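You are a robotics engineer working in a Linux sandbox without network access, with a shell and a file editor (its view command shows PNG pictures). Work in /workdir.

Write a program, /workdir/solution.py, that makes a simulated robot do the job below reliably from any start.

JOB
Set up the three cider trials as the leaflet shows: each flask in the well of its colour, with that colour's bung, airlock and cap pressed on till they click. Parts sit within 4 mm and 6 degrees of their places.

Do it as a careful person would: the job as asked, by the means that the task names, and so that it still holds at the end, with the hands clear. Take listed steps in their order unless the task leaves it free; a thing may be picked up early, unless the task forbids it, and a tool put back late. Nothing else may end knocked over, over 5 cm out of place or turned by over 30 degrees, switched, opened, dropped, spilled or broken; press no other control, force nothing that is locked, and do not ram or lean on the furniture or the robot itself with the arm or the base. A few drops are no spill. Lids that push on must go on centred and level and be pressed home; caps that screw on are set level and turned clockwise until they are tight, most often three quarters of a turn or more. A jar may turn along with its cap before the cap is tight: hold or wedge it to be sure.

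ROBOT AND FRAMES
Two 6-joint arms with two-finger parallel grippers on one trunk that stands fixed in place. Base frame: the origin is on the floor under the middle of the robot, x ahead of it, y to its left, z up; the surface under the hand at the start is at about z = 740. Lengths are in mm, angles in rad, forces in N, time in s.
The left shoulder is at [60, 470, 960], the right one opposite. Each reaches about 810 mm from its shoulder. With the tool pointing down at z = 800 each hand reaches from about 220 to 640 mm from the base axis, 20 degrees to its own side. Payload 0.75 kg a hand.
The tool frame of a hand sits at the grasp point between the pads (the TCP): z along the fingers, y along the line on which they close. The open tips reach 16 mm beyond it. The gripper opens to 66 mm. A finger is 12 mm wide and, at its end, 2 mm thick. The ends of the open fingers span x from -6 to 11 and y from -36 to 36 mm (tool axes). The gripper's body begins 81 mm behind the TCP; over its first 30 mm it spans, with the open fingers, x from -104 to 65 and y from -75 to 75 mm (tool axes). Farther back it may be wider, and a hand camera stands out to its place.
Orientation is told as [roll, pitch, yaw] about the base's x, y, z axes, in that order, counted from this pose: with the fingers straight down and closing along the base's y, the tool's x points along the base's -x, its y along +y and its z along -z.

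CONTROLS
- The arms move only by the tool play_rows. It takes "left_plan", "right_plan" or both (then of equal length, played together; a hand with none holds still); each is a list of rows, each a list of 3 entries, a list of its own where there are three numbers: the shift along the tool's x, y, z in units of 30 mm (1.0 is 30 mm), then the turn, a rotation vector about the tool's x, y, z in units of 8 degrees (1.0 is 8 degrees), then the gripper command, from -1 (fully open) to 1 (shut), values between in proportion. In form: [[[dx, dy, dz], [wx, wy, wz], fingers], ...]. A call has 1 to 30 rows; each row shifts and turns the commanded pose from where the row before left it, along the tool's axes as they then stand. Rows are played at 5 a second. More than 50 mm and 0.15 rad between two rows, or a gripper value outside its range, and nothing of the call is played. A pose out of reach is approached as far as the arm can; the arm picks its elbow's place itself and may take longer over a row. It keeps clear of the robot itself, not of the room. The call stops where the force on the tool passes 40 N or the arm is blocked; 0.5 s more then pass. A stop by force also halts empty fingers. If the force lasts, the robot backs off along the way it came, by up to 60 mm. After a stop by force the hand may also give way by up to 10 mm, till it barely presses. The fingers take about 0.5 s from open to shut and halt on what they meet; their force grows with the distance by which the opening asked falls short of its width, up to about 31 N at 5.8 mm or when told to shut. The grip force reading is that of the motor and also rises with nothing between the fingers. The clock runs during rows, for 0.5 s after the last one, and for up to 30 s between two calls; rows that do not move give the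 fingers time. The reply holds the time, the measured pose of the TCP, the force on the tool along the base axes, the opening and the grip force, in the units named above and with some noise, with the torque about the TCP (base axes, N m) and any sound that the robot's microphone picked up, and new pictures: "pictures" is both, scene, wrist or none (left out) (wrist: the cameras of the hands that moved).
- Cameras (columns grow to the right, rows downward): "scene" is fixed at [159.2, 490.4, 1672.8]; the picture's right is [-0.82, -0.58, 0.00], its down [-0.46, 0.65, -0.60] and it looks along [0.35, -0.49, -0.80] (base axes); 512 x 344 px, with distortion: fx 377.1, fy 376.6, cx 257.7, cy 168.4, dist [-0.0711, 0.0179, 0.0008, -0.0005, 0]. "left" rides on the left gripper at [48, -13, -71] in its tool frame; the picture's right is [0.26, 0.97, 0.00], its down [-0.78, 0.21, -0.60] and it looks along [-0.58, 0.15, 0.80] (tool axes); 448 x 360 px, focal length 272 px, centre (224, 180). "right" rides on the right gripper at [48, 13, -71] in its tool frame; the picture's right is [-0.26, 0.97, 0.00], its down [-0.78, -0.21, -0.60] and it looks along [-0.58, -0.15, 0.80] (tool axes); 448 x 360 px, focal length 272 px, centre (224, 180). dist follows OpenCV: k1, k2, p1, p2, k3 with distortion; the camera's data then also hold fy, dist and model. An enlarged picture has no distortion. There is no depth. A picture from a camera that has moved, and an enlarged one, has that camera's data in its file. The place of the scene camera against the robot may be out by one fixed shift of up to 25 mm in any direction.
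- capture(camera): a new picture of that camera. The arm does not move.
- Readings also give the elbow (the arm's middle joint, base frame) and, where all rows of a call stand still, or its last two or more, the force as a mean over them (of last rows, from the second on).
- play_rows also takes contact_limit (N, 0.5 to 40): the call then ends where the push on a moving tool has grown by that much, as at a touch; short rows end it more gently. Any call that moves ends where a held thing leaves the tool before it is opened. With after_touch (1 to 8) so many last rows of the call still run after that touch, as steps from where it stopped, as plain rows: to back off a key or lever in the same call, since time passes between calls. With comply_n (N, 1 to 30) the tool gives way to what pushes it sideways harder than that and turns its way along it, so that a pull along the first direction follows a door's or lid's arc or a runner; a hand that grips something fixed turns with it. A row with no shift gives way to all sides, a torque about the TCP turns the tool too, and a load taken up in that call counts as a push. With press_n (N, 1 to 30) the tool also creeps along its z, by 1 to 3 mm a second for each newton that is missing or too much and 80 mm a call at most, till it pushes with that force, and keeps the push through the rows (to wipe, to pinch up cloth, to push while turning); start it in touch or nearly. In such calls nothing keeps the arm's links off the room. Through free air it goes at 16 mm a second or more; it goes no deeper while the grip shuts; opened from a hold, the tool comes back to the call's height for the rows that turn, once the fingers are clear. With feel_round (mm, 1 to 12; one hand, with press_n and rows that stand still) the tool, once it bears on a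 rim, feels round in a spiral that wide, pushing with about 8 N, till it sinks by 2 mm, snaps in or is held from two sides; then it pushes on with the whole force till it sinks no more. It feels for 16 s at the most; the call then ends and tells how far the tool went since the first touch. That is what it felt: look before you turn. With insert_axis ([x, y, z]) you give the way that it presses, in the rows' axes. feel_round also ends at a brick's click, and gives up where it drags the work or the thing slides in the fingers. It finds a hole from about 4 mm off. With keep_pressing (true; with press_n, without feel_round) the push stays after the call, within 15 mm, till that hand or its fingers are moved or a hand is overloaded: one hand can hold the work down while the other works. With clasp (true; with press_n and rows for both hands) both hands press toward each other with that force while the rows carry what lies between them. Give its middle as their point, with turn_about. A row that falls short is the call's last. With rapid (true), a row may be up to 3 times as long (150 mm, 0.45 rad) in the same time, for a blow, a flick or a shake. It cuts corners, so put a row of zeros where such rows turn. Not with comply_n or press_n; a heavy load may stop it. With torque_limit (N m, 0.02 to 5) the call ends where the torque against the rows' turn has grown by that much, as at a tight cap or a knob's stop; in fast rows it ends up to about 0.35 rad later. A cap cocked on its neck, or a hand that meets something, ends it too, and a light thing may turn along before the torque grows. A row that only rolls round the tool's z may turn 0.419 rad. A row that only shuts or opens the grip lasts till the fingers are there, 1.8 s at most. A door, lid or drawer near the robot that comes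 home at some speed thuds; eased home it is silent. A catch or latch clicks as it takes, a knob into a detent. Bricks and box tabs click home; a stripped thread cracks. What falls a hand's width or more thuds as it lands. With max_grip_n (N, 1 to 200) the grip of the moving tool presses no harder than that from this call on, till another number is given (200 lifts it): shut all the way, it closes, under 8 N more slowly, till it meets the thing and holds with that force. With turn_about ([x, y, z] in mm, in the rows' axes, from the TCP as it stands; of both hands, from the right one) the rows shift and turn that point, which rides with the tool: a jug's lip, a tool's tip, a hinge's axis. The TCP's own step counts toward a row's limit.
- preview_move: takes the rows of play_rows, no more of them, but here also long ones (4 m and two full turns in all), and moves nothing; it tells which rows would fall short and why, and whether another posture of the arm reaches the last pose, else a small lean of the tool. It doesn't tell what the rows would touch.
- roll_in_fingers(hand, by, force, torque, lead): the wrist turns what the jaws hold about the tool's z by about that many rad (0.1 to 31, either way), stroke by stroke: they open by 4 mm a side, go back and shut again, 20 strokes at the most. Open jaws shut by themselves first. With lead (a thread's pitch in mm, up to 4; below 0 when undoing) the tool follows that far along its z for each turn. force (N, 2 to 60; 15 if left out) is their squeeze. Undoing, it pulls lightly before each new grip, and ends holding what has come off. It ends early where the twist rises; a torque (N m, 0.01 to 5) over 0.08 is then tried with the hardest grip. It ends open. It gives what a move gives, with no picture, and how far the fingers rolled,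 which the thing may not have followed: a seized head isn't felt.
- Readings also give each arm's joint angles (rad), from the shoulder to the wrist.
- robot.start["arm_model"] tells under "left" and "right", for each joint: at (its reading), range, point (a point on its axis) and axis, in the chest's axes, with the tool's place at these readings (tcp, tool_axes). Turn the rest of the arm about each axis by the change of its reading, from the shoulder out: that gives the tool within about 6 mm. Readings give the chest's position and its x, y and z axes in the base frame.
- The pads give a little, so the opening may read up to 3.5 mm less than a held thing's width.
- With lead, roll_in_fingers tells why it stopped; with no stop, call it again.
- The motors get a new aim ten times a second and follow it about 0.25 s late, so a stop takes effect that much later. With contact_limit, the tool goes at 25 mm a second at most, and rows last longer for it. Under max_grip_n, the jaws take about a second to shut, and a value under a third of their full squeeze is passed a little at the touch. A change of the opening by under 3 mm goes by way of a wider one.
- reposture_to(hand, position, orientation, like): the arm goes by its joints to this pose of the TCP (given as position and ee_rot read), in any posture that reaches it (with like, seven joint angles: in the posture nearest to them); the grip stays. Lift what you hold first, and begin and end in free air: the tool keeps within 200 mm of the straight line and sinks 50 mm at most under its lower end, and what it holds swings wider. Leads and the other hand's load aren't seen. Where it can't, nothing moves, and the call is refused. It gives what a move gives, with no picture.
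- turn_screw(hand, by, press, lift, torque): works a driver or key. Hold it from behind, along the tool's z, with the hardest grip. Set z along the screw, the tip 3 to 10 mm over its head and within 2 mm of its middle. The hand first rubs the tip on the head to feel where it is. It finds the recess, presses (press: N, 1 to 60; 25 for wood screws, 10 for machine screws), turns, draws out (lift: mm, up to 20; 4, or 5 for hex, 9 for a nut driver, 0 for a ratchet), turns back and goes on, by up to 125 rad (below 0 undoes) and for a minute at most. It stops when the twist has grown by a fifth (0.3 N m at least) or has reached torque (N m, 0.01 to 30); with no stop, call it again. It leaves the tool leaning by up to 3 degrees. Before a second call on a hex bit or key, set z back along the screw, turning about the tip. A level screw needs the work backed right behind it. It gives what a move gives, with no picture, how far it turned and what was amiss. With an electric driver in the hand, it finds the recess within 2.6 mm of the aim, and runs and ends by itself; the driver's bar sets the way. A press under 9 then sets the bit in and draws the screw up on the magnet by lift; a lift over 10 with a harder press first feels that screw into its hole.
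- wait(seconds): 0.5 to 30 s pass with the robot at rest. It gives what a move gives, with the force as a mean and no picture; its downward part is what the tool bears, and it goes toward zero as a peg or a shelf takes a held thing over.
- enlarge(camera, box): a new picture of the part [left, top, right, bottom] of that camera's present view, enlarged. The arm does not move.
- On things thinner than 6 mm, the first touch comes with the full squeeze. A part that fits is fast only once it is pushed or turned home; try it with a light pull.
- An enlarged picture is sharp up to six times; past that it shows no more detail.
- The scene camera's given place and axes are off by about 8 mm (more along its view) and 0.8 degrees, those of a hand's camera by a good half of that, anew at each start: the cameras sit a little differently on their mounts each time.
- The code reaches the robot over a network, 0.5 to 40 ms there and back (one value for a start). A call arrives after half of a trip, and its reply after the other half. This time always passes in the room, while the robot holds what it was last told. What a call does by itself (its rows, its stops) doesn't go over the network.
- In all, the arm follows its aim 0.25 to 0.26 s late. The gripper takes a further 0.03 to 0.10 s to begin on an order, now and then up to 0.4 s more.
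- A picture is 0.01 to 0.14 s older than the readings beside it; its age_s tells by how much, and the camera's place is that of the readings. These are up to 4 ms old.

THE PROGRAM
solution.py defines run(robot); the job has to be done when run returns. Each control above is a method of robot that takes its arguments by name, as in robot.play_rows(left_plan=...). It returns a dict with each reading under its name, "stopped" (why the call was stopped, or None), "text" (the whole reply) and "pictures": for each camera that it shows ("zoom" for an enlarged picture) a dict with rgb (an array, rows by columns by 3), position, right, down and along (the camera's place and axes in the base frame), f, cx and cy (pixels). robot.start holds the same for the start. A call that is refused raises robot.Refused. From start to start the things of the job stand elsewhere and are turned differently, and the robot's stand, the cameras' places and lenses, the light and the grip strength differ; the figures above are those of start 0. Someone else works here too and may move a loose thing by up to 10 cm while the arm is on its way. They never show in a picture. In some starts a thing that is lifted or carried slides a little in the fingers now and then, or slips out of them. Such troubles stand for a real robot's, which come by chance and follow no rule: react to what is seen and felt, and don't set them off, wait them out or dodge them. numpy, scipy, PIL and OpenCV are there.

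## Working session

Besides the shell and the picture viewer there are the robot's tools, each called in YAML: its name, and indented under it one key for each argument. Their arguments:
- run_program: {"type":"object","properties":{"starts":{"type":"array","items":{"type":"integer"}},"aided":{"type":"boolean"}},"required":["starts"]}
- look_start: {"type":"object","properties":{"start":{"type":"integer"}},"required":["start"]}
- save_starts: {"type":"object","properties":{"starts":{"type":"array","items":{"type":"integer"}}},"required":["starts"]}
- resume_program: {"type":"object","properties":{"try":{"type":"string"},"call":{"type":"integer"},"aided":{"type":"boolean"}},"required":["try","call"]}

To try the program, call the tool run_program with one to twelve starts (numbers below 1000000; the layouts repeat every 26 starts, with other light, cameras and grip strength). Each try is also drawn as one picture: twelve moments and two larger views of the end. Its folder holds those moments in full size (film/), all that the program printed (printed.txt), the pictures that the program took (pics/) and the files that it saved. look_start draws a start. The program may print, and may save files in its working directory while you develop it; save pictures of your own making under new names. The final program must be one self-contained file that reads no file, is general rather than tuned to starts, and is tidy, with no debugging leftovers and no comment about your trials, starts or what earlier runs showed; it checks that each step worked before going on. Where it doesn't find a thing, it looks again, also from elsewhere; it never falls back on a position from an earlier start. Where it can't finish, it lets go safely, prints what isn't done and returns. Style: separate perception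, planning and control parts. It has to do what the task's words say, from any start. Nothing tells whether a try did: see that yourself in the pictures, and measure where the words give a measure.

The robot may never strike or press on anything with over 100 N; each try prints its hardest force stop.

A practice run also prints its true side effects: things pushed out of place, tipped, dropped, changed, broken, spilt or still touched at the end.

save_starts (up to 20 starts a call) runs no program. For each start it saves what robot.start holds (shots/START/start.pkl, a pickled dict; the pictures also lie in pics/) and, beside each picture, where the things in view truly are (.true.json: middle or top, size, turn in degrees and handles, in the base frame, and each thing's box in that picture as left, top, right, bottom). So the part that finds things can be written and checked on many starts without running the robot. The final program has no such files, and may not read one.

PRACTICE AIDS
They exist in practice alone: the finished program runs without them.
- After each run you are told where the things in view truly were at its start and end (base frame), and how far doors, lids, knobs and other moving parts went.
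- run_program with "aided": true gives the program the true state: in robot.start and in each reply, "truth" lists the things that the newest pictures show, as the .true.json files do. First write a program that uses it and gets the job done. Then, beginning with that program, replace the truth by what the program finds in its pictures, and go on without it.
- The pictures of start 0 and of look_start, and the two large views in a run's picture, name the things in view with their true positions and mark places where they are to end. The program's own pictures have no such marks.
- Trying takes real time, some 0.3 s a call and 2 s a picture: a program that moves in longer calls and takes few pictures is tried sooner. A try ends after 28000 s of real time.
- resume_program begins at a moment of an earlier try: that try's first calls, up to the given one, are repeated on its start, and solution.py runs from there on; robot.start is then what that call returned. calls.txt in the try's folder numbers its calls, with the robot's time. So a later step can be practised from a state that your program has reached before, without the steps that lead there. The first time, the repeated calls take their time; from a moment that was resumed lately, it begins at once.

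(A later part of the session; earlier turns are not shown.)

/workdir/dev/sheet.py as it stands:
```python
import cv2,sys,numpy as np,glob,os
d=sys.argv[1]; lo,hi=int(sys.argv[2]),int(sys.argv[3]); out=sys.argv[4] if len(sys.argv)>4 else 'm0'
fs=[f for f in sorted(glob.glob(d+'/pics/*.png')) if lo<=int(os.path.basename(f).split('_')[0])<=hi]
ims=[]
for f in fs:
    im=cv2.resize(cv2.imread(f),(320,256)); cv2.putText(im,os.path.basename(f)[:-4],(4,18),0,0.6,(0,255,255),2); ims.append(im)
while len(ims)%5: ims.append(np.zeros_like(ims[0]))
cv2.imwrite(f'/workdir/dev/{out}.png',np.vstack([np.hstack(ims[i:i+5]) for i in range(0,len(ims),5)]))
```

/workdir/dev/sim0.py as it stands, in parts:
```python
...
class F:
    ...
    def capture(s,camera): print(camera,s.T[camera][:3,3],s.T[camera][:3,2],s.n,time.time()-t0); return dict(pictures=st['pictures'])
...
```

```bash
cd /workdir && python dev/sheet.py runs/039_start324 36 92 m2; cat dev/rec.py; echo -----; cat dev/full.py; echo ----; cat dev/res3.py; echo ----; cat dev/res.py
```

```text
import pickle, time
np.set_printoptions(suppress=True,precision=2,linewidth=200)
class Recorder:
    def __init__(s,robot):
        s._r=robot; s.start=robot.start; s.Refused=robot.Refused; s.log=[]; s.truth={}; s.f=open('log.pkl','wb'); s.add('start',{},robot.start); s.log[0]=('start',{},robot.start)
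    def add(s,name,k,r):
        for t in r.get('truth') or []: s.truth[t['name']]=t
        pickle.dump((name,k,r),s.f); s.f.flush(); s.log.append((name,None,None)); s.last=r if 'left_position' in r else s.last
    def __getattr__(s,name):
        def f(**k):
            r=getattr(s._r,name)(**k); s.add(name,k,r); return r
        return f
    def save(s): s.f.close()
NAMES={'sweet cider flask':('flask','red'),'sharp cider flask':('flask','green'),'bitter cider flask':('flask','blue'),'airlock stand':('stand','wood')}
for _k in ('bung','airlock','cap'):
    for _c in COLOURS: NAMES[f'{_c} {_k}']=(_k,_c)
def note(*a):
    print(*a,file=open('notes.txt','a'))
def errors(world,truth):
    out=[]
    for n,t in truth.items():
        if n not in NAMES: continue
        th=world.things[NAMES[n]]
        if not th.place: out.append(f'{th}:MISSING'); continue
        P=world.pose(th); c=transform(P,UP*th.shape.height/2); e=c-t['centre']; s=f'{th.colour[0]}{th.kind[0]}:{norm(e):.0f}'
        if th.kind=='airlock' and t['tilt']>45: s+=f'@{(azimuth_of(P[:3,2])/DEG-t["yaw"]+180)%180-90:.0f}'
        out.append(s)
    return ' '.join(out)
def freeze(o):
    "plain-data snapshot of a world"
    w=o
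    return dict(mishaps=list(w.mishaps),x=w.estimate.x.copy(),cov=w.estimate.cov.copy(),leaflet=None if w.leaflet is None else w.leaflet.corners,
        things={k:{a:b for a,b in vars(t).items()} for k,t in w.things.items()},
        arms={h:dict(gains=a.gains,state=dict(vars(a.state))) for h,a in w.arms.items()})
def thaw(w,d):
    w.estimate.x,w.estimate.cov=d['x'].copy(),d['cov'].copy(); w.leaflet=None if d['leaflet'] is None else Solid(d['leaflet'])
    w.mishaps=list(d.get('mishaps',[]))
    for k,t in d['things'].items(): vars(w.things[k]).update(t)
    for h,a in d['arms'].items(): w.arms[h].gains=a['gains']; w.arms[h].state=ArmState(**a['state'])
    return w
def rel_err(world,truth,thing):
    "estimated and true offset of a thing's middle from its support's"
    def name(t): return next((n for n,k in NAMES.items() if k==(t.kind,t.colour)),None)
    def mid(t): return transform(world.pose(t),UP*t.shape.height/2)
    s=world.support(thing); t=truth.get(name(thing)); u=truth.get(name(s))
    out=f'{thing}: est-true {mid(thing)-t["centre"]} tilt est {angle_between(world.pose(thing)[:3,2],UP)/DEG:.1f} true {t["tilt"]} over seat {world.pose(thing)[:3,3]-world.seat(thing)[:3,3]}' if t else ''
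    if t and u: out+=f' true rel {np.array(t["centre"])-u["centre"]} est rel {mid(thing)-mid(s)}'
    return out
def checkpoint(sk,robot,name,**extra):
    pickle.dump(dict(random=sk.planner.random.bit_generator.state,world=freeze(sk.world),arms={h:(a.aim,a.fingers,a.borne) for h,a in sk.arms.items()},start=vars(robot).get('first') or robot.log[0][2],**extra),open(f'cp_{name}.pkl','wb'))
    note('CHECKPOINT',name,'after call',len(robot.log)-1)
def trace(cls,name,fmt):
    f=getattr(cls,name)
    def g(s,*a,**k):
        r=f(s,*a,**k); note(f'[{len(REC.log)-1}]',fmt(s,r,*a,**k)); return r
    setattr(cls,name,g)
def off(s,goal):
    T=s.model.tool(); return f'{T[:3,3]-goal[:3,3]} {rotation_vector(T@inverse(goal))/DEG}'
def F(s): return np.array(REC.last[s.hand+'_force'])
trace(Arm,'slide',lambda s,r,goal,push=None,**k:f'slide {s.hand} off {off(s,goal)} F {F(s)} push {push}')
trace(Arm,'shift',lambda s,r,goal,point,push:f'slide {s.hand} off {transform(s.model.tool(),point)-transform(goal,point)} F {F(s)} push {push}')
trace(Arm,'travel',lambda s,r,ps,**k:f'travel {s.hand} n={len(ps)} to {s.model.tool()[:3,3].round()} z {s.model.tool()[:3,2]} off {off(s,s.kinematics.forward(ps[-1][-1]))}')
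trace(Arm,'set_opening',lambda s,r,o,**k:f'open {s.hand} {o:.0f} -> {s.opening}')
trace(Arm,'relax',lambda s,r:f'relax {s.hand} F {F(s)}')
_settle,_follow=Arm.settle,Arm.follow
def _n(s,goal,point,tol,**kw):
    def f(s,*a,**k):
        _follow(s,*a,**k); note(f'[{len(REC.log)-1}] settle {s.hand} miss {transform(s.model.tool(),point)-transform(goal,point)} F {F(s)} bend {s.q[2]-s.kinematics.crank:.2f}')
    Arm.follow=f
    try: _settle(s,goal,point,tol,**kw)
    finally: Arm.follow=_follow
Arm.settle=_n
trace(Skills,'look_closely',lambda s,r,h,ts,**k:f'close {h} '+' | '.join(f'{t}={v}' for t,v in r.items())+'  '+(rel_err(s.world,REC.truth,ts[0]) if ts[0].place and ts[0].kind in STACK and s.world.support(ts[0]).place else ''))
trace(Skills,'look_around',lambda s,r,h:f'around {h} '+' '.join(f'{t.colour[0]}{t.kind[0]}{"+" if v else "-"}' for t,v in r.items() if v is not None))
def resume(robot,path):
    cp=pickle.load(open(path,'rb'))
    now=robot.start; robot.first=cp['start']; robot.start=cp['start']
    sk=Skills(robot); thaw(sk.world,cp['world'])
    for h,(lag,f,*b) in cp['arms'].items(): sk.arms[h].aim,sk.arms[h].fingers,sk.arms[h].borne=lag,f,(b or [0.0])[0]
    robot.start=now; sk.robot.read(now)
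    return sk,cp
def said(r):
    "the reply's text without the routine readings"
    return ' / '.join(l for l in r['text'].split('\n') if not any(l.startswith(p) for p in ('left_','right_','chest','clock')))[:400]
-----
import traceback
def wrap(cls,name,before=None,after=None):
    f=getattr(cls,name)
    def g(s,*a,**k):
        if before: before(s,*a,**k)
        try: r=f(s,*a,**k)
        except Setback as e:
            if not getattr(e,'noted',0): note(f'[{len(REC.log)-1}] SETBACK in {name}:',e); e.noted=1; STAT.append(f'{len(REC.log)-1}:{e}')
            raise
        if after: after(s,r,*a,**k)
        return r
    setattr(cls,name,g)
STAT=[]
def _inst(s,t):
    note(f'=== install {t} t={time.time()-T0:.0f}s'); checkpoint(s.skills,REC,f'{len(REC.log)-1}_{t.colour}_{t.kind}')
wrap(Job,'install',_inst); wrap(Job,'bring_forward',lambda s,t:(note(f'=== forward {t} t={time.time()-T0:.0f}s'),checkpoint(s.skills,REC,f'{len(REC.log)-1}_fw_{t.colour}_{t.kind}'))); wrap(Skills,'set_down',lambda s,t,st:(note(f'set_down {t} at {st.pose[:3,3].round()}'),STAT.append(f'relay {t.colour[0]}{t.kind[0]}')))
wrap(Skills,'survey',None,lambda s,r:(note('survey',sum(n in('capture','enlarge') for n,_,_ in REC.log),f'{time.time()-T0:.0f}s',errors(s.world,REC.truth),s.world.leaflet is not None),checkpoint(s,REC,'survey')))
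wrap(Skills,'take',lambda s,t,st:note(f'take {t} {st.hand} cost {st.cost:.2f} widths {np.array(st.grip.widths)} sq {st.grip.square} q {st.q} open {st.opening:.0f} at {st.pose[:3,3].round()} z {st.tool[:3,2]}'))
wrap(Skills,'put_home',lambda s,t,st:note(f'put_home {t} cost {st.cost:.2f} open {st.opening:.0f} z {st.tool[:3,2]}'))
wrap(Skills,'press',None,lambda s,r,t:(note(f'press {t} {r} {s.world.off_seat(t)}'),r or STAT.append(f'{len(REC.log)-1}:noclick {t}')))
trace(Robot,'call',lambda s,r,c,**k:'') if 0 else None
_call=Robot.call
def _c(s,c,**k):
    r=_call(s,c,**k)
    if r.get('heard') or r.get('stopped'): note(f'[{len(REC.log)-1}] heard {r.get("heard")} stopped {r.get("stopped")}')
    return r
Robot.call=_c
_do=Job.do
def _d(s):
    try: _do(s)
    except Exception: note(traceback.format_exc()); STAT.append('CRASH'); raise
Job.do=_d
_run=run
def run(robot):
    global REC,T0
    REC=robot=Recorder(robot); T0=time.time()
    try: _run(robot)
    except Exception: note(traceback.format_exc()); STAT.append('CRASH')
    finally:
        print(f'{time.time()-T0:.0f}s',len(robot.log),'calls;',' | '.join(x[:48] for x in STAT)[:900])
        note(f'END {time.time()-T0:.0f}s cpu {time.process_time():.0f}s',len(robot.log),'calls;',' | '.join(STAT)); robot.save()
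----
def _run(robot):
    path=open('/workdir/dev/arg.txt').read().split()[0]
    sk,cp=resume(robot,path); job=Job.__new__(Job)
    job.skills,job.world,job.planner=sk,sk.world,sk.planner
    job.steps=[job.world.things[k,c] for k in STACK for c in COLOURS]; job.brought_forward=set()
    w=path[:-4].split('_'); job.persist(job.bring_forward,job.world.things[w[-1],w[-2]])
    job.finish()
----
FLASKPICS=False
def _run(robot):
    path=open('/workdir/dev/arg.txt').read().split()[0]
    sk,cp=resume(robot,path); job=Job.__new__(Job)
    job.skills,job.world,job.planner=sk,sk.world,sk.planner
    job.steps=[job.world.things[k,c] for k in STACK for c in COLOURS]; job.brought_forward,job.reasons=set(),{}
    sk.survey=lambda: None
    try: job.do()
    finally: job.finish()
```

View /workdir/dev/m2.png

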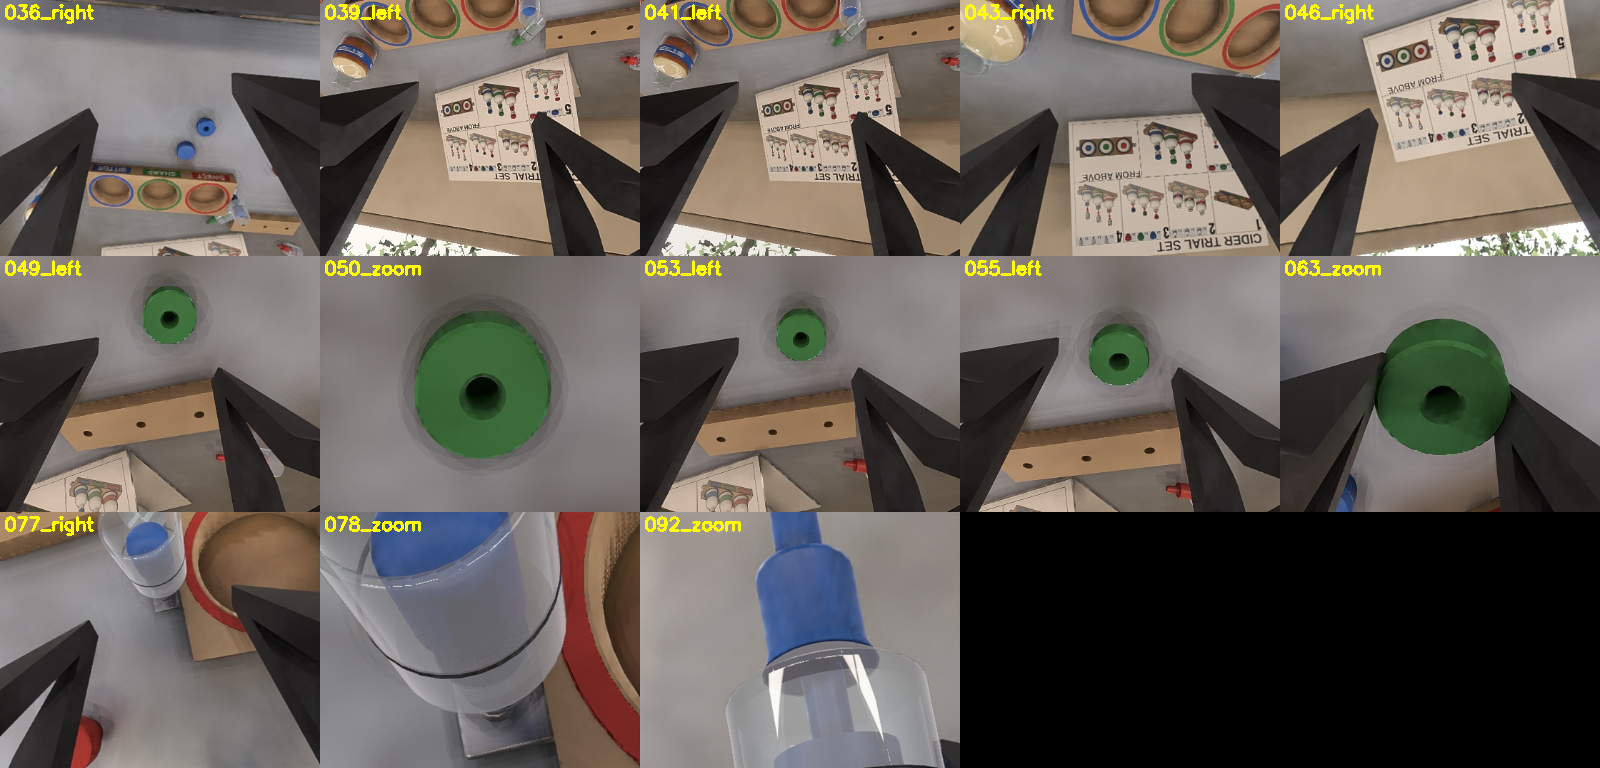

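```bash
cd /workdir && cat src/b_perception.py
```

```text
# ======================================================================================
# Perception
# ======================================================================================

class Lens:
    """How a camera's view maps to its picture."""

    def __init__(self, data):
        self.focal, self.centre = data["f"], np.array([data["cx"], data["cy"]])
        self.size = np.array(data["rgb"].shape[1::-1])

    def project(self, camera, points):
        local = (points - camera[:3, 3]) @ camera[:3, :3]
        return self.centre + self.focal * local[..., :2] / np.maximum(local[..., 2:], 1.0)

    def rays(self, camera, pixels):
        flat = (np.atleast_2d(pixels) - self.centre) / self.focal
        return np.column_stack([flat, np.ones(len(flat))]) @ camera[:3, :3].T

    def on_plane(self, camera, pixel, z):
        """Where the pixel's ray meets the level plane, or None."""
        ray = self.rays(camera, pixel)[0]
        length = (z - camera[2, 3]) / min(ray[2], -1e-6)
        return camera[:3, 3] + ray * length if 0 < length < 1200 else None

    def contains(self, pixels, border=3):
        return np.all((pixels > border) & (pixels < self.size - border), axis=-1)


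class Picture(Lens):
    """A hand camera's picture, with the arms' states when it was taken."""

    def __init__(self, hand, data, states):
        super().__init__(data)
        self.hand, self.states, self.rgb = hand, states, data["rgb"]

    def sort_colours(self, gains):
        """Makes a mask and a map of strength for each colour, and paler masks for glare and lettered labels."""
        smooth = cv2.GaussianBlur((self.rgb * (gains / np.float32(255))).astype(np.float32), (0, 0), 0.6)
        hue, saturation, self.value = cv2.split(cv2.cvtColor(smooth, cv2.COLOR_RGB2HSV))

        def mask(first_hue, last_hue, least_saturation):
            in_range = (hue - first_hue) % 360 < (last_hue - first_hue) % 360
            return (in_range & (saturation > least_saturation) & (self.value > 0.1)).astype(np.uint8)

        self.washed_out = (self.rgb[..., :2].min(axis=-1) > 245).astype(np.uint8)
        self.masks = {"red": mask(340, 13, 0.38), "green": mask(80, 165, 0.22), "blue": mask(200, 245, 0.36),
                      "wood": mask(18, 44, 0.26), "foam": mask(28, 75, 0.1) | self.washed_out}
        self.pale = {"red": mask(320, 13, 0.2), "green": mask(72, 175, 0.12), "blue": mask(195, 290, 0.2)}
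        self.labels = {name: pale & cv2.dilate(self.masks[name], np.ones((21, 21))) for name, pale in self.pale.items()}
        r, g, b = cv2.split(smooth)
        self.strength = {"red": r - 2 * g + b, "green": 2 * g - r - b, "blue": b - (r + g) / 2, "wood": r - b}


def sample(image, pixels):
    return ndimage.map_coordinates(image, [pixels[..., 1] - 0.5, pixels[..., 0] - 0.5],
                                   order=1, mode="nearest", output=np.float32)


def white_balance(images):
    """Gains that make the table grey."""
    pixels = np.vstack([image[::4, ::4].reshape(-1, 3) for image in images]).astype(np.float32)
    top = pixels.max(axis=1)
    grey = np.median(pixels[(np.ptp(pixels, axis=1) < 0.25 * top) & (top > 80) & (top < 245)], axis=0)
    return np.nan_to_num(grey.mean() / grey, nan=1.0)


def find_edges(mask, strength, pixels, normals, reach):
    """How far along each outward normal the mask ends, and whether it does so within reach."""
    steps = np.arange(-reach - 2, reach + 2.01, 0.5)
    lines = pixels[:, None] + normals[:, None] * steps[None, :, None]
    inside = sample(mask, lines) > 0.5
    leaves = (inside[:, :-1] & ~inside[:, 1:])[:, 4:-4]
    nearest = np.where(leaves, np.abs(steps[4:-5] + 0.25), np.inf).argmin(axis=1) + 4
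    window = nearest[:, None] + np.arange(-4, 5)
    fall = np.take_along_axis(-np.diff(sample(strength, lines), axis=1), window, axis=1)
    weight = np.maximum(fall, 0) ** 2 + 1e-9
    return (weight * (steps[window] + 0.25)).sum(axis=1) / weight.sum(axis=1), leaves.any(axis=1)


def polygon_normals(polygon):
    """Outward normals of a convex polygon's sides."""
    sides = np.roll(polygon, -1, axis=0) - polygon
    normals = np.column_stack([sides[:, 1], -sides[:, 0]])
    normals /= np.linalg.norm(normals, axis=1, keepdims=True) + 1e-9
    return normals * np.sign((normals * (polygon - polygon.mean(axis=0))).sum())


def hull_order(pixels):
    return cv2.convexHull(pixels.astype(np.float32), returnPoints=False)[:, 0]


def covered(hull_pixels, pixels, margin):
    """Which pixels lie within the margin of the convex hull of the others."""
    polygon = hull_pixels[hull_order(hull_pixels)]
    normals = polygon_normals(polygon)
    return (pixels @ normals.T - (polygon * normals).sum(axis=1)).max(axis=1) < margin


def silhouette(sections, project):
    """Points on the outline of a union of convex sections, with its normals in the picture."""
    images = [project(section) for section in sections]
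    all_points, all_normals = [], []
    for section, image in zip(sections, images):
        order = hull_order(image)
        corners, polygon = section[order], image[order]
        lengths = np.linalg.norm(np.roll(polygon, -1, axis=0) - polygon, axis=1) + 1e-9
        run = np.concatenate([[0], np.cumsum(lengths)])
        stations = np.linspace(0, run[-1], int(np.clip(run[-1] / 2, 16, 64)), endpoint=False)
        side = np.searchsorted(run, stations, "right") - 1
        share = ((stations - run[side]) / lengths[side])[:, None]
        points = corners[side] * (1 - share) + np.roll(corners, -1, axis=0)[side] * share
        free = np.ones(len(points), bool)
        for neighbour in images:
            if neighbour is not image:
                free &= ~covered(neighbour, project(points), 0.7)
        all_points.append(points[free])
        all_normals.append(polygon_normals(polygon)[side][free])
    return np.vstack(all_points), np.vstack(all_normals)


def ring_outline(project):
    """Both edges of a well's painted ring."""
    inner, outer = (circle(radius, 0, 40) for radius in RING_RADII)
    normals = [polygon_normals(project(edge)) for edge in (inner, outer)]
    normals = [n + np.roll(n, 1, axis=0) for n in normals]
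    normals = np.vstack([-normals[0], normals[1]])
    return np.vstack([inner, outer]), normals / (np.linalg.norm(normals, axis=1, keepdims=True) + 1e-9)


def band_outline(project, eye):
    """The edges of that side of a flask's label which faces the eye."""
    half = np.arccos(min(BAND_RADIUS / max(norm(eye[:2]), 1.0), 0.99))
    low, high = BAND_HEIGHTS

    def on_band(angle, z):
        angle, z = np.broadcast_arrays(azimuth_of(eye) + angle, z)
        return np.column_stack([BAND_RADIUS * np.cos(angle), BAND_RADIUS * np.sin(angle), z])

    arc, post = np.linspace(-0.85, 0.85, 24) * half, np.linspace(low + 3, high - 3, 7)
    edges = [(on_band(arc, z), on_band(arc + 0.02, z), on_band(arc, (low + high) / 2)) for z in (low, high)]
    edges += [(on_band(a, post), on_band(a, post + 1), on_band(a * 0.7, post)) for a in (-half, half)]
    points, ahead, inward = (np.vstack(part) for part in zip(*edges))
    along = project(ahead) - project(points)
    normals = np.column_stack([along[:, 1], -along[:, 0]]) / (np.linalg.norm(along, axis=1)[:, None] + 1e-9)
    return points, normals * np.sign((normals * (project(points) - project(inward))).sum(axis=1))[:, None]


def airlock_outline(project, eye):
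    """Stem and collar, and which of their points the clear cup leaves bare. Seen from the cup's open end,
    the outline is rather that of the bell inside."""
    airlock, (radius, top) = SHAPES["airlock"], CUP[-1]
    points, normals = silhouette(airlock.marks, project)
    bare = ~airlock.body[-1].hides(eye, points, 0.3)
    if eye[2] > top + 20:
        bell, bell_normals = silhouette([revolved(BELL, 36)], project)
        at_mouth = bell + (eye - bell) * (top - bell[:, 2:]) / (eye[2] - bell[:, 2:])
        seen = np.linalg.norm(at_mouth[:, :2], axis=1) < radius - 1.5
        if seen.mean() > 0.25:
            return np.vstack([points[bare], bell[seen]]), np.vstack([normals[bare], bell_normals[seen]]), True
    return points, normals, bare


@dataclass
class Scene:
    """What can keep a thing's outline from being seen: solids, and parts of its own colour."""
    solids: list
    same_colour: list = field(default_factory=list)


def outline(kind, pose, picture, camera, scene):
    """The outline of a thing's coloured parts: local points, normals, and which are in sight."""
    def project(local):
        return picture.project(camera, transform(pose, local))

    eye, bare = transform(inverse(pose), camera[:3, 3]), True
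    if kind == "well":
        points, normals = ring_outline(project)
    elif kind == "flask":
        points, normals = band_outline(project, eye)
        bare = np.arctan2(eye[2] - BAND_HEIGHTS[0], norm(eye[:2]) - BAND_RADIUS) < 68 * DEG
    elif kind == "airlock":
        points, normals, bare = airlock_outline(project, eye)
    else:
        points, normals = silhouette(SHAPES[kind].marks, project)
    pixels, placed = project(points), transform(pose, points)
    in_sight = bare & picture.contains(pixels) & ((placed - camera[:3, 3]) @ camera[:3, 2] > 20)
    ray = placed.mean(axis=0) - camera[:3, 3]
    spread = np.linalg.norm(points - points.mean(axis=0), axis=1).max()
    for solid in scene.solids:
        towards = solid.centre - camera[:3, 3]
        if norm(towards - ray * np.clip(towards @ ray / (ray @ ray), 0, 1)) < solid.radius + spread + 2:
            in_sight &= ~solid.hides(camera[:3, 3], placed, 0.5)
    for mark in scene.same_colour:
        if np.all((mark - camera[:3, 3]) @ camera[:3, 2] > 20):
            in_sight &= ~covered(picture.project(camera, mark), pixels, 2.0)
    return points, normals, in_sight


def nudged(pose, change):
    """The pose shifted in its parent's frame and tipped about its own x and y."""
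    return make_pose(pose[:3, 3] + change[:3], pose[:3, :3] @ rotation([change[3], change[4], 0]))


# The share of an outline that must lie on edges: for a thing that is expected there, and for a new find.
MATCH_TO_TRACK = {"flask": 0.5, "stand": 0.6, "well": 0.7, "bung": 0.62, "airlock": 0.68, "cap": 0.58}
MATCH_TO_FIND = {"flask": 0.6, "stand": 0.7, "well": 0.8, "bung": 0.8, "airlock": 0.8, "cap": 0.8}


@dataclass
class Sighting:
    """A shape fitted to a picture, with the edges that bear it out."""
    kind: str
    colour: str
    pose: np.ndarray
    points: np.ndarray
    normals: np.ndarray
    edges: np.ndarray
    scale: float
    swelling: float
    in_sight: float
    match: float
    vividness: float

    @property
    def clear(self):
        return self.in_sight > 0.85 and self.scale > 1.3

    @property
    def tumbled(self):
        return self.pose[2, 2] < (-0.7 if self.kind in ("airlock", "stand") else 0.7)

    @property
    def convincing(self):
        flawless = self.match > 0.95 and self.kind in ("bung", "cap")
        return (self.match > MATCH_TO_FIND[self.kind] and self.in_sight > (0.35 if flawless else 0.5)
                and abs(self.swelling) < 0.8 + 0.6 * self.scale and (self.clear or not self.tumbled))

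    @property
    def score(self):
        return self.match + 0.25 * self.in_sight + self.vividness - 0.04 * self.tumbled


def fit_outline(kind, colour, guess, spread, reach, picture, camera, scene):
    """Moves the guess, within about its spread, till its outline lies on the picture's edges."""
    middle = transform(guess, SHAPES[kind].marks[-1].mean(axis=0))
    depth = (middle - camera[:3, 3]) @ camera[:3, 2]
    if depth < 40:
        return None
    scale = picture.focal / depth
    mask = picture.labels[colour] if kind == "flask" else picture.masks[colour]
    if kind in ("flask", "stand"):
        mask = cv2.morphologyEx(mask, cv2.MORPH_CLOSE, np.ones((int(3 * scale) * 2 + 3,) * 2, np.uint8))
    tolerance = max(1.3, (1.6 if kind in ("flask", "stand") else 0.9) * scale)
    reaches = np.geomspace(max(reach * scale, 2 * tolerance), 1.5 * tolerance, 6)
    change, spread = np.zeros(6), np.append(spread, 0.6 + 0.3 * scale)
    for step, span in enumerate([*reaches, tolerance]):
        pose = nudged(guess, change)
        points, normals, in_sight = outline(kind, pose, picture, camera, scene)
        if in_sight.sum() < 8:
            return None
        points, normals = points[in_sight], normals[in_sight]
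        pixels = picture.project(camera, transform(pose, points))
        where = picture.strength[colour], pixels + normals * change[5], normals, span
        offsets, found = find_edges(mask, *where)
        if kind in ("bung", "cap"):
            pale_offsets, pale_found = find_edges(picture.pale[colour], *where)
            offsets, found = np.where(found, offsets, pale_offsets), found | pale_found
        if found.sum() < 8:
            return None
        if step == len(reaches):
            break
        slopes = np.column_stack([
            ((picture.project(camera, transform(nudged(guess, change + d), points)) - pixels)
             * normals).sum(axis=1) / d.sum() for d in np.diag([0.1, 0.1, 0.1, 1e-3, 1e-3, 0])[:5]]
            + [np.ones(len(points))])
        weights = found / (1 + (offsets / (0.5 * span)) ** 2) * 24 / len(points) / (0.2 * span) ** 2
        normal = slopes.T @ (slopes * weights[:, None]) + np.diag(spread ** -2.0)
        change += np.linalg.solve(normal, slopes.T @ (weights * offsets) - change / spread ** 2)
    found &= np.abs(offsets) < tolerance
    edges = pixels + normals * (offsets + change[5])[:, None]
    vividness = sample(picture.strength[colour], edges - normals * 2.5 * scale).mean()
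    return Sighting(kind, colour, pose, points[found], normals[found], edges[found],
                    scale, change[5], in_sight.mean(), found.mean(), vividness)


def shows_colour(kind, colour, pose, picture, camera, scene):
    """Whether the picture has a part's colour just inside most of the outline that it would have."""
    points, normals, in_sight = outline(kind, pose, picture, camera, scene)
    inside = picture.project(camera, transform(pose, points)) - 3 * normals
    return sample(picture.pale[colour], inside[in_sight]).mean() > 0.75


def end_looks_right(sighting, picture, camera, strictly):
    """Whether that end of a bung or cap which faces the camera is holed, plain or hollow, as it should be.

    None if the view is too flat to tell. Only if taken strictly is a cap's top checked for being hollow.
    """
    slant = angle_between(sighting.pose[:3, 2], camera[:3, 3] - sighting.pose[:3, 3])
    if abs(slant - 90 * DEG) < 22 * DEG:
        return None
    on_top = slant < 90 * DEG

    def shades(*radii):
        rings = revolved([(radius, SHAPES[sighting.kind].height * on_top) for radius in radii])
        return sample(picture.value, picture.project(camera, transform(sighting.pose, rings)))

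    holed = np.percentile(shades(1, 3), 25) < 0.8 * np.median(shades(11 if on_top else 7.5))
    darkest, brightest = np.percentile(shades(7.5, 10, 12, 14), [10, 90])
    hollow = darkest < 0.7 * brightest
    if sighting.kind == "bung":
        return bool(holed)
    return bool(not (holed or strictly and hollow) if on_top else hollow)


def shows_foam(sighting, picture, camera):
    """Whether the foam on the cider is where a sighted flask would have it."""
    pixels = picture.project(camera, transform(sighting.pose, revolved([(14, FOAM_HEIGHT), (28, FOAM_HEIGHT)])))
    return (sample(picture.masks["foam"], pixels) * picture.contains(pixels)).mean() > 0.45


def foam_is_elsewhere(pose, picture, camera):
    """Whether a picture from close above a flask in that pose lacks the rim of its foam, and not for glare."""
    inner, outer = (picture.project(camera, transform(pose, circle(radius, FOAM_HEIGHT, 72))) for radius in (27, 46))
    framed = picture.contains(inner) & picture.contains(outer)
    if framed.sum() < 8:
        return False
    inner, outer = inner[framed], outer[framed]
    within, without = (np.column_stack([sample(plane, ring) for plane in cv2.split(picture.rgb)])
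                       for ring in (inner, outer))
    differs = np.linalg.norm(without - np.median(within, axis=0), axis=1) > 30
    return np.mean(np.maximum(sample(picture.masks["foam"], inner) * differs, sample(picture.washed_out, inner))) < 0.4


def resting_spread(pose, across, height, tilt):
    return np.array([across, across, height, tilt, 0.5 if is_lying(pose) else tilt])


def on_table(position):
    return all(low < value < high for value, (low, high) in zip(position, TABLE_AREA))


def template_guesses(kind, mask, picture, camera):
    """Places where the mask, seen from above, looks most like a well's ring or like the stand."""
    cell = 3.0
    xs, ys = (np.arange(low, high, cell) for low, high in TABLE_AREA)
    z = TABLE + {"well": RACK_HEIGHT, "stand": 17}[kind]
    grid = np.stack(np.meshgrid(xs, ys, [z], indexing="ij"), axis=-1)[:, :, 0]
    pixels = picture.project(camera, grid)
    above = sample(mask, pixels) * picture.contains(pixels)
    u, v = np.mgrid[-36:37, -36:37] * cell
    guesses = []
    for azimuth in np.arange(0, np.pi, 10 * DEG) if kind == "stand" else [0.0]:
        if kind == "stand":
            c, s = np.cos(azimuth), np.sin(azimuth)
            beyond = np.maximum(np.abs(u * c + v * s) - 85, np.abs(v * c - u * s) - 26)
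        else:
            beyond = np.abs(np.hypot(u, v) - np.mean(RING_RADII)) - 4
        core, surround = beyond < 0, (beyond > 6) & (beyond < 18)
        response = cv2.filter2D(above, -1, (core / core.sum() - surround / surround.sum()).astype(np.float32))
        i, j = np.unravel_index(response.argmax(), response.shape)
        guesses.append((response[i, j], resting_pose(kind, (xs[i], ys[j]), azimuth)))
    strength, pose = max(guesses, key=lambda guess: guess[0])
    return [pose] if strength > (0.5 if kind == "stand" else 0.15) else []


def patches(mask, picture, camera, height, least, most):
    """The mask's patches whose area (mm2) at that height is within bounds: their pixels, place and scale."""
    _, labels, stats, centroids = cv2.connectedComponentsWithStats(mask)
    for label in np.nonzero(stats[1:, cv2.CC_STAT_AREA] >= 20)[0] + 1:
        spot = picture.on_plane(camera, centroids[label] + 0.5, height)
        if spot is not None and on_table(spot):
            scale = picture.focal / ((spot - camera[:3, 3]) @ camera[:3, 2])
            if least < stats[label, cv2.CC_STAT_AREA] / scale ** 2 < most:
                yield (labels == label).astype(np.uint8), spot, scale


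def flask_guesses(floor, mask, picture, camera):
    """Places on a level floor where a flask's label could explain a patch of the mask."""
    mask = cv2.morphologyEx(mask, cv2.MORPH_CLOSE, np.ones((5, 5), np.uint8))
    return [resting_pose("flask", spot + turn_z(azimuth_of(spot - camera[:3, 3])) @ [28, side, 0], floor=floor)
            for _, spot, _ in patches(mask, picture, camera, floor + np.mean(BAND_HEIGHTS), 200, 4000)
            for side in (0, -22, 22)]


def part_guesses(kind, tilts, floor, mask, picture, camera):
    """Poses on a level floor in which a part could explain the thickest places of the mask's patches."""
    middle = UP * {"bung": 22, "airlock": 21, "cap": 11}[kind]
    least_area, thinnest, directions = (70, 3, 16) if kind == "airlock" else (350, 7, 8)
    resting = [(resting_pose(kind, (0, 0), azimuth, floor, tilt), middle)
               for tilt in tilts for azimuth in azimuths_for(tilt, directions)]
    standing = [(make_pose(UP * (floor + 4)), UP * z) for z in (20, 61) if kind == "airlock" and floor == TABLE]
    guesses = []
    for patch, _, scale in patches(mask, picture, camera, floor + 16, least_area, 3000):
        depth = cv2.distanceTransform(patch, cv2.DIST_L2, 5) / scale
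        for _ in range(3):
            row, column = np.unravel_index(depth.argmax(), depth.shape)
            thickness = depth.max()
            if thickness < thinnest:
                break
            for pose, point in resting * int(kind != "airlock" or thickness < 13) + standing * int(thickness < 17):
                spot = picture.on_plane(camera, [column + 0.5, row + 0.5], transform(pose, point)[2])
                if spot is not None:
                    guesses.append(shifted(pose, spot - transform(pose, point)))
            cv2.circle(depth, (int(column), int(row)), int(max(24, 1.6 * thickness) * scale), 0, -1)
    return guesses


def finger_edges(darkest, picture, mount, reach):
    """Outline points of the open fingertips in the tool frame, their normals and their edges."""
    points, normals = [], []
    for frame in finger_frames(picture.states[picture.hand].opening):
        tip, tip_normals = silhouette([transform(frame, FINGER_END)], lambda p: picture.project(mount, p))
        near_end = tip[:, 2] > -14
        points.append(tip[near_end])
        normals.append(tip_normals[near_end])
    points, normals = np.vstack(points), np.vstack(normals)
    pixels = picture.project(mount, points)
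    level = cv2.threshold((darkest * 255).clip(0, 255).astype(np.uint8), 0, 255, cv2.THRESH_OTSU)[0] / 255
    offsets, found = find_edges((darkest < level).astype(np.uint8), -darkest, pixels, normals, reach)
    found &= picture.contains(pixels)
    return points[found], normals[found], (pixels + normals * offsets[:, None])[found]


def triangulate(shots):
    """Points in space from the features that pairs of pictures share; shots are (picture, camera)."""
    sift, matcher = cv2.SIFT_create(), cv2.BFMatcher()
    features = []
    for picture, camera in shots:
        keys, descriptors = sift.detectAndCompute(cv2.cvtColor(picture.rgb, cv2.COLOR_RGB2GRAY), None)
        if len(keys) > 10:
            rays = picture.rays(camera, np.array([key.pt for key in keys]) + 0.5)
            features.append((camera[:3, 3], rays / np.linalg.norm(rays, axis=1, keepdims=True), descriptors))
    points = []
    for (eye_a, rays_a, seen_a), (eye_b, rays_b, seen_b) in itertools.combinations(features, 2):
        for best, second in matcher.knnMatch(seen_a, seen_b, k=2):
            a, b = rays_a[best.queryIdx], rays_b[best.trainIdx]
            if best.distance < 0.8 * second.distance and a @ b < np.cos(8 * DEG):
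                lengths = np.linalg.solve([[1, -a @ b], [a @ b, -1]], [(eye_b - eye_a) @ a, (eye_b - eye_a) @ b])
                ends = eye_a + a * lengths[0], eye_b + b * lengths[1]
                if lengths.min() > 120 and norm(ends[0] - ends[1]) < 5:
                    points.append(np.mean(ends, axis=0))
    return np.reshape(points, (-1, 3))


def find_leaflet(points, rack):
    """The leaning sheet on which most of the raised points behind the rack lie, as a solid, or None."""
    raised = (points[:, 2] > TABLE + 15) & (points[:, 2] < TABLE + LEAFLET_HEIGHT)
    points = points[raised & (points[:, 0] > rack[0] + RACK_REACH + 25)]
    if len(points) < 15:
        return None
    fits = []
    for yaw in np.arange(-35, 35.1, 0.5) * DEG:
        local = points @ turn_z(yaw)
        feet = local[:, 0] - (local[:, 2] - TABLE) * np.tan(LEAFLET_LEAN)
        votes = np.exp(-0.5 * ((feet[:, None] - feet) / 4) ** 2)
        on_sheet = votes[votes.sum(axis=1).argmax()] > 0.2
        fits.append((votes.sum(axis=1).max(), yaw, np.median(feet[on_sheet]), local[on_sheet, 1]))
    strength, yaw, foot, along = max(fits, key=lambda fit: fit[0])
    if strength < 12:
        return None
    within = (along > along[:, None] - 5) & (along < along[:, None] + LEAFLET_WIDTH - 15)
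    first, last = np.percentile(along[within[within.sum(axis=1).argmax()]], [2, 98])
    sides = (min(last + 15 - LEAFLET_WIDTH, first - 15), max(first - 15 + LEAFLET_WIDTH, last + 15))
    top = box((foot + LEAFLET_HEIGHT * np.tan(LEAFLET_LEAN),), sides, (TABLE + LEAFLET_HEIGHT,))
    return Solid(np.vstack([box((foot, foot + LEAFLET_DEPTH), sides, (TABLE,)), top]) @ turn_z(yaw).T)
```

```bash
cd /workdir && cat > solution.py <<'E'
import numpy as np
def run(robot):
    s=robot.start
    print({k:s[k] for k in ('left_position','left_ee_rot','left_opening','left_force') if k in s})
    for cam in ('left','scene'):
        r=robot.capture(camera=cam)
        print(cam,[{k:v for k,v in t.items() if k!='box'} for t in r.get('truth') or [] if t['name']=='green bung'])
E
echo ok
```

```text
ok
```

resume_program:
  try: "039_start324"
  call: 54
  aided: true

```text
start 324: the program ran to its end; ended at 109 s after 2 calls; force stops 0; side effects: tf bung green is still touched; picture: runs/040_start324/film.png
truly, at the start (base frame, mm): sweet cider flask middle [435.0, -357.0, 805.0], turned -139.0 degrees; sharp cider flask middle [523.0, -619.0, 805.0], turned 50.0 degrees; bitter cider flask middle [602.0, -405.0, 805.0], turned -6.0 degrees; red bung middle [451.0, 103.0, 754.0], turned -44.0 degrees; red airlock middle [743.0, 238.0, 756.0], turned 156.0 degrees; red cap middle [474.0, 235.0, 748.0], turned -96.0 degrees; green bung middle [546.0, 186.0, 754.0], turned 116.0 degrees; green airlock middle [626.0, 10.0, 756.0], turned -137.0 degrees; green cap middle [328.0, 89.0, 748.0], turned -178.0 degrees; blue bung middle [365.0, -78.0, 754.0], turned -56.0 degrees; blue airlock middle [544.0, 24.0, 784.0], turned 173.0 degrees; blue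 cap middle [432.0, -104.0, 748.0], turned -27.0 degrees
truly, at the end (base frame, mm): sweet cider flask middle [435.0, -357.0, 805.0], turned -139.0 degrees; sharp cider flask middle [523.0, -619.0, 805.0], turned 50.0 degrees; bitter cider flask middle [602.0, -405.0, 805.0], turned -6.0 degrees; red bung middle [451.0, 103.0, 754.0], turned -44.0 degrees; red airlock middle [743.0, 238.0, 756.0], turned 156.0 degrees; red cap middle [474.0, 235.0, 748.0], turned -96.0 degrees; green bung middle [398.0, -4.0, 758.0], turned 92.0 degrees; green airlock middle [626.0, 10.0, 756.0], turned -137.0 degrees; blue bung middle [365.0, -78.0, 754.0], turned -56.0 degrees; blue airlock middle [544.0, 24.0, 784.0], turned 173.0 degrees; blue cap middle [432.0, -104.0, 748.0], turned -27.0 degrees; airlock stand middle [645.0, 135.0, 750.0], turned -90.0 degrees; cider trial leaflet middle [854.0, -78.0, 873.0], turned -73.0 degrees
{'left_position': [398.1, -6.5, 781.5], 'left_ee_rot': [-0.042, -0.014, -0.826], 'left_opening': 31.7, 'left_force': [-2.5, 3.0, -0.1]}
left [{'name': 'green bung', 'centre': [398.0, -4.0, 758.0], 'size': [34.0, 32.0, 29.0], 'yaw': 92.0, 'tilt': 1, 'foot_top_z': [743.0, 773.0]}]
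scene [{'name': 'green bung', 'centre': [398.0, -4.0, 758.0], 'size': [34.0, 32.0, 29.0], 'yaw': 92.0, 'tilt': 1, 'foot_top_z': [743.0, 773.0]}]
```

resume_program:
  try: "039_start324"
  call: 55
  aided: true

```text
start 324: the program ran to its end; ended at 110 s after 2 calls; force stops 0; side effects: none; picture: runs/041_start324/film.png
truly, at the start (base frame, mm): sweet cider flask middle [435.0, -357.0, 805.0], turned -139.0 degrees; sharp cider flask middle [523.0, -619.0, 805.0], turned 50.0 degrees; bitter cider flask middle [602.0, -405.0, 805.0], turned -6.0 degrees; red bung middle [451.0, 103.0, 754.0], turned -44.0 degrees; red airlock middle [743.0, 238.0, 756.0], turned 156.0 degrees; red cap middle [474.0, 235.0, 748.0], turned -96.0 degrees; green bung middle [546.0, 186.0, 754.0], turned 116.0 degrees; green airlock middle [626.0, 10.0, 756.0], turned -137.0 degrees; green cap middle [328.0, 89.0, 748.0], turned -178.0 degrees; blue bung middle [365.0, -78.0, 754.0], turned -56.0 degrees; blue airlock middle [544.0, 24.0, 784.0], turned 173.0 degrees; blue cap middle [432.0, -104.0, 748.0], turned -27.0 degrees
truly, at the end (base frame, mm): sweet cider flask middle [435.0, -357.0, 805.0], turned -139.0 degrees; sharp cider flask middle [523.0, -619.0, 805.0], turned 50.0 degrees; bitter cider flask middle [602.0, -405.0, 805.0], turned -6.0 degrees; red bung middle [451.0, 103.0, 754.0], turned -44.0 degrees; red airlock middle [743.0, 238.0, 756.0], turned 156.0 degrees; red cap middle [474.0, 235.0, 748.0], turned -96.0 degrees; green bung middle [398.0, -4.0, 754.0], turned 92.0 degrees; green airlock middle [626.0, 10.0, 756.0], turned -137.0 degrees; blue bung middle [365.0, -78.0, 754.0], turned -56.0 degrees; blue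 airlock middle [544.0, 24.0, 784.0], turned 173.0 degrees; blue cap middle [432.0, -104.0, 748.0], turned -27.0 degrees; airlock stand middle [645.0, 135.0, 750.0], turned -90.0 degrees; cider trial leaflet middle [854.0, -78.0, 873.0], turned -73.0 degrees
{'left_position': [398.3, -6.5, 781.6], 'left_ee_rot': [-0.04, -0.014, -0.826], 'left_opening': 65.8, 'left_force': [-0.9, 0.8, 0.1]}
left [{'name': 'green bung', 'centre': [398.0, -4.0, 754.0], 'size': [34.0, 32.0, 29.0], 'yaw': 92.0, 'tilt': 0, 'foot_top_z': [740.0, 769.0]}]
scene [{'name': 'green bung', 'centre': [398.0, -4.0, 754.0], 'size': [34.0, 32.0, 29.0], 'yaw': 92.0, 'tilt': 0, 'foot_top_z': [740.0, 769.0]}]
```

resume_program:
  try: "039_start324"
  call: 57
  aided: true

```text
start 324: the program ran to its end; ended at 113 s after 2 calls; force stops 0; side effects: none; picture: runs/042_start324/film.png
truly, at the start (base frame, mm): sweet cider flask middle [435.0, -357.0, 805.0], turned -139.0 degrees; sharp cider flask middle [523.0, -619.0, 805.0], turned 50.0 degrees; bitter cider flask middle [602.0, -405.0, 805.0], turned -6.0 degrees; red bung middle [451.0, 103.0, 754.0], turned -44.0 degrees; red airlock middle [743.0, 238.0, 756.0], turned 156.0 degrees; red cap middle [474.0, 235.0, 748.0], turned -96.0 degrees; green bung middle [546.0, 186.0, 754.0], turned 116.0 degrees; green airlock middle [626.0, 10.0, 756.0], turned -137.0 degrees; green cap middle [328.0, 89.0, 748.0], turned -178.0 degrees; blue bung middle [365.0, -78.0, 754.0], turned -56.0 degrees; blue airlock middle [544.0, 24.0, 784.0], turned 173.0 degrees; blue cap middle [432.0, -104.0, 748.0], turned -27.0 degrees
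truly, at the end (base frame, mm): sweet cider flask middle [435.0, -357.0, 805.0], turned -139.0 degrees; sharp cider flask middle [523.0, -619.0, 805.0], turned 50.0 degrees; bitter cider flask middle [602.0, -405.0, 805.0], turned -6.0 degrees; red bung middle [451.0, 103.0, 754.0], turned -44.0 degrees; red airlock middle [743.0, 238.0, 756.0], turned 156.0 degrees; red cap middle [474.0, 235.0, 748.0], turned -96.0 degrees; green bung middle [398.0, -4.0, 754.0], turned 92.0 degrees; green airlock middle [626.0, 10.0, 756.0], turned -137.0 degrees; blue bung middle [365.0, -78.0, 754.0], turned -56.0 degrees; blue airlock middle [544.0, 24.0, 784.0], turned 173.0 degrees; blue cap middle [432.0, -104.0, 748.0], turned -27.0 degrees; airlock stand middle [645.0, 135.0, 750.0], turned -90.0 degrees; cider trial leaflet middle [854.0, -78.0, 873.0], turned -73.0 degrees
{'left_position': [398.9, -6.8, 830.2], 'left_ee_rot': [-0.035, -0.025, -0.827], 'left_opening': 65.8, 'left_force': [0.9, -1.1, -1.7]}
left [{'name': 'green bung', 'centre': [398.0, -4.0, 754.0], 'size': [34.0, 32.0, 29.0], 'yaw': 92.0, 'tilt': 0, 'foot_top_z': [740.0, 769.0]}]
scene [{'name': 'green bung', 'centre': [398.0, -4.0, 754.0], 'size': [34.0, 32.0, 29.0], 'yaw': 92.0, 'tilt': 0, 'foot_top_z': [740.0, 769.0]}]
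```

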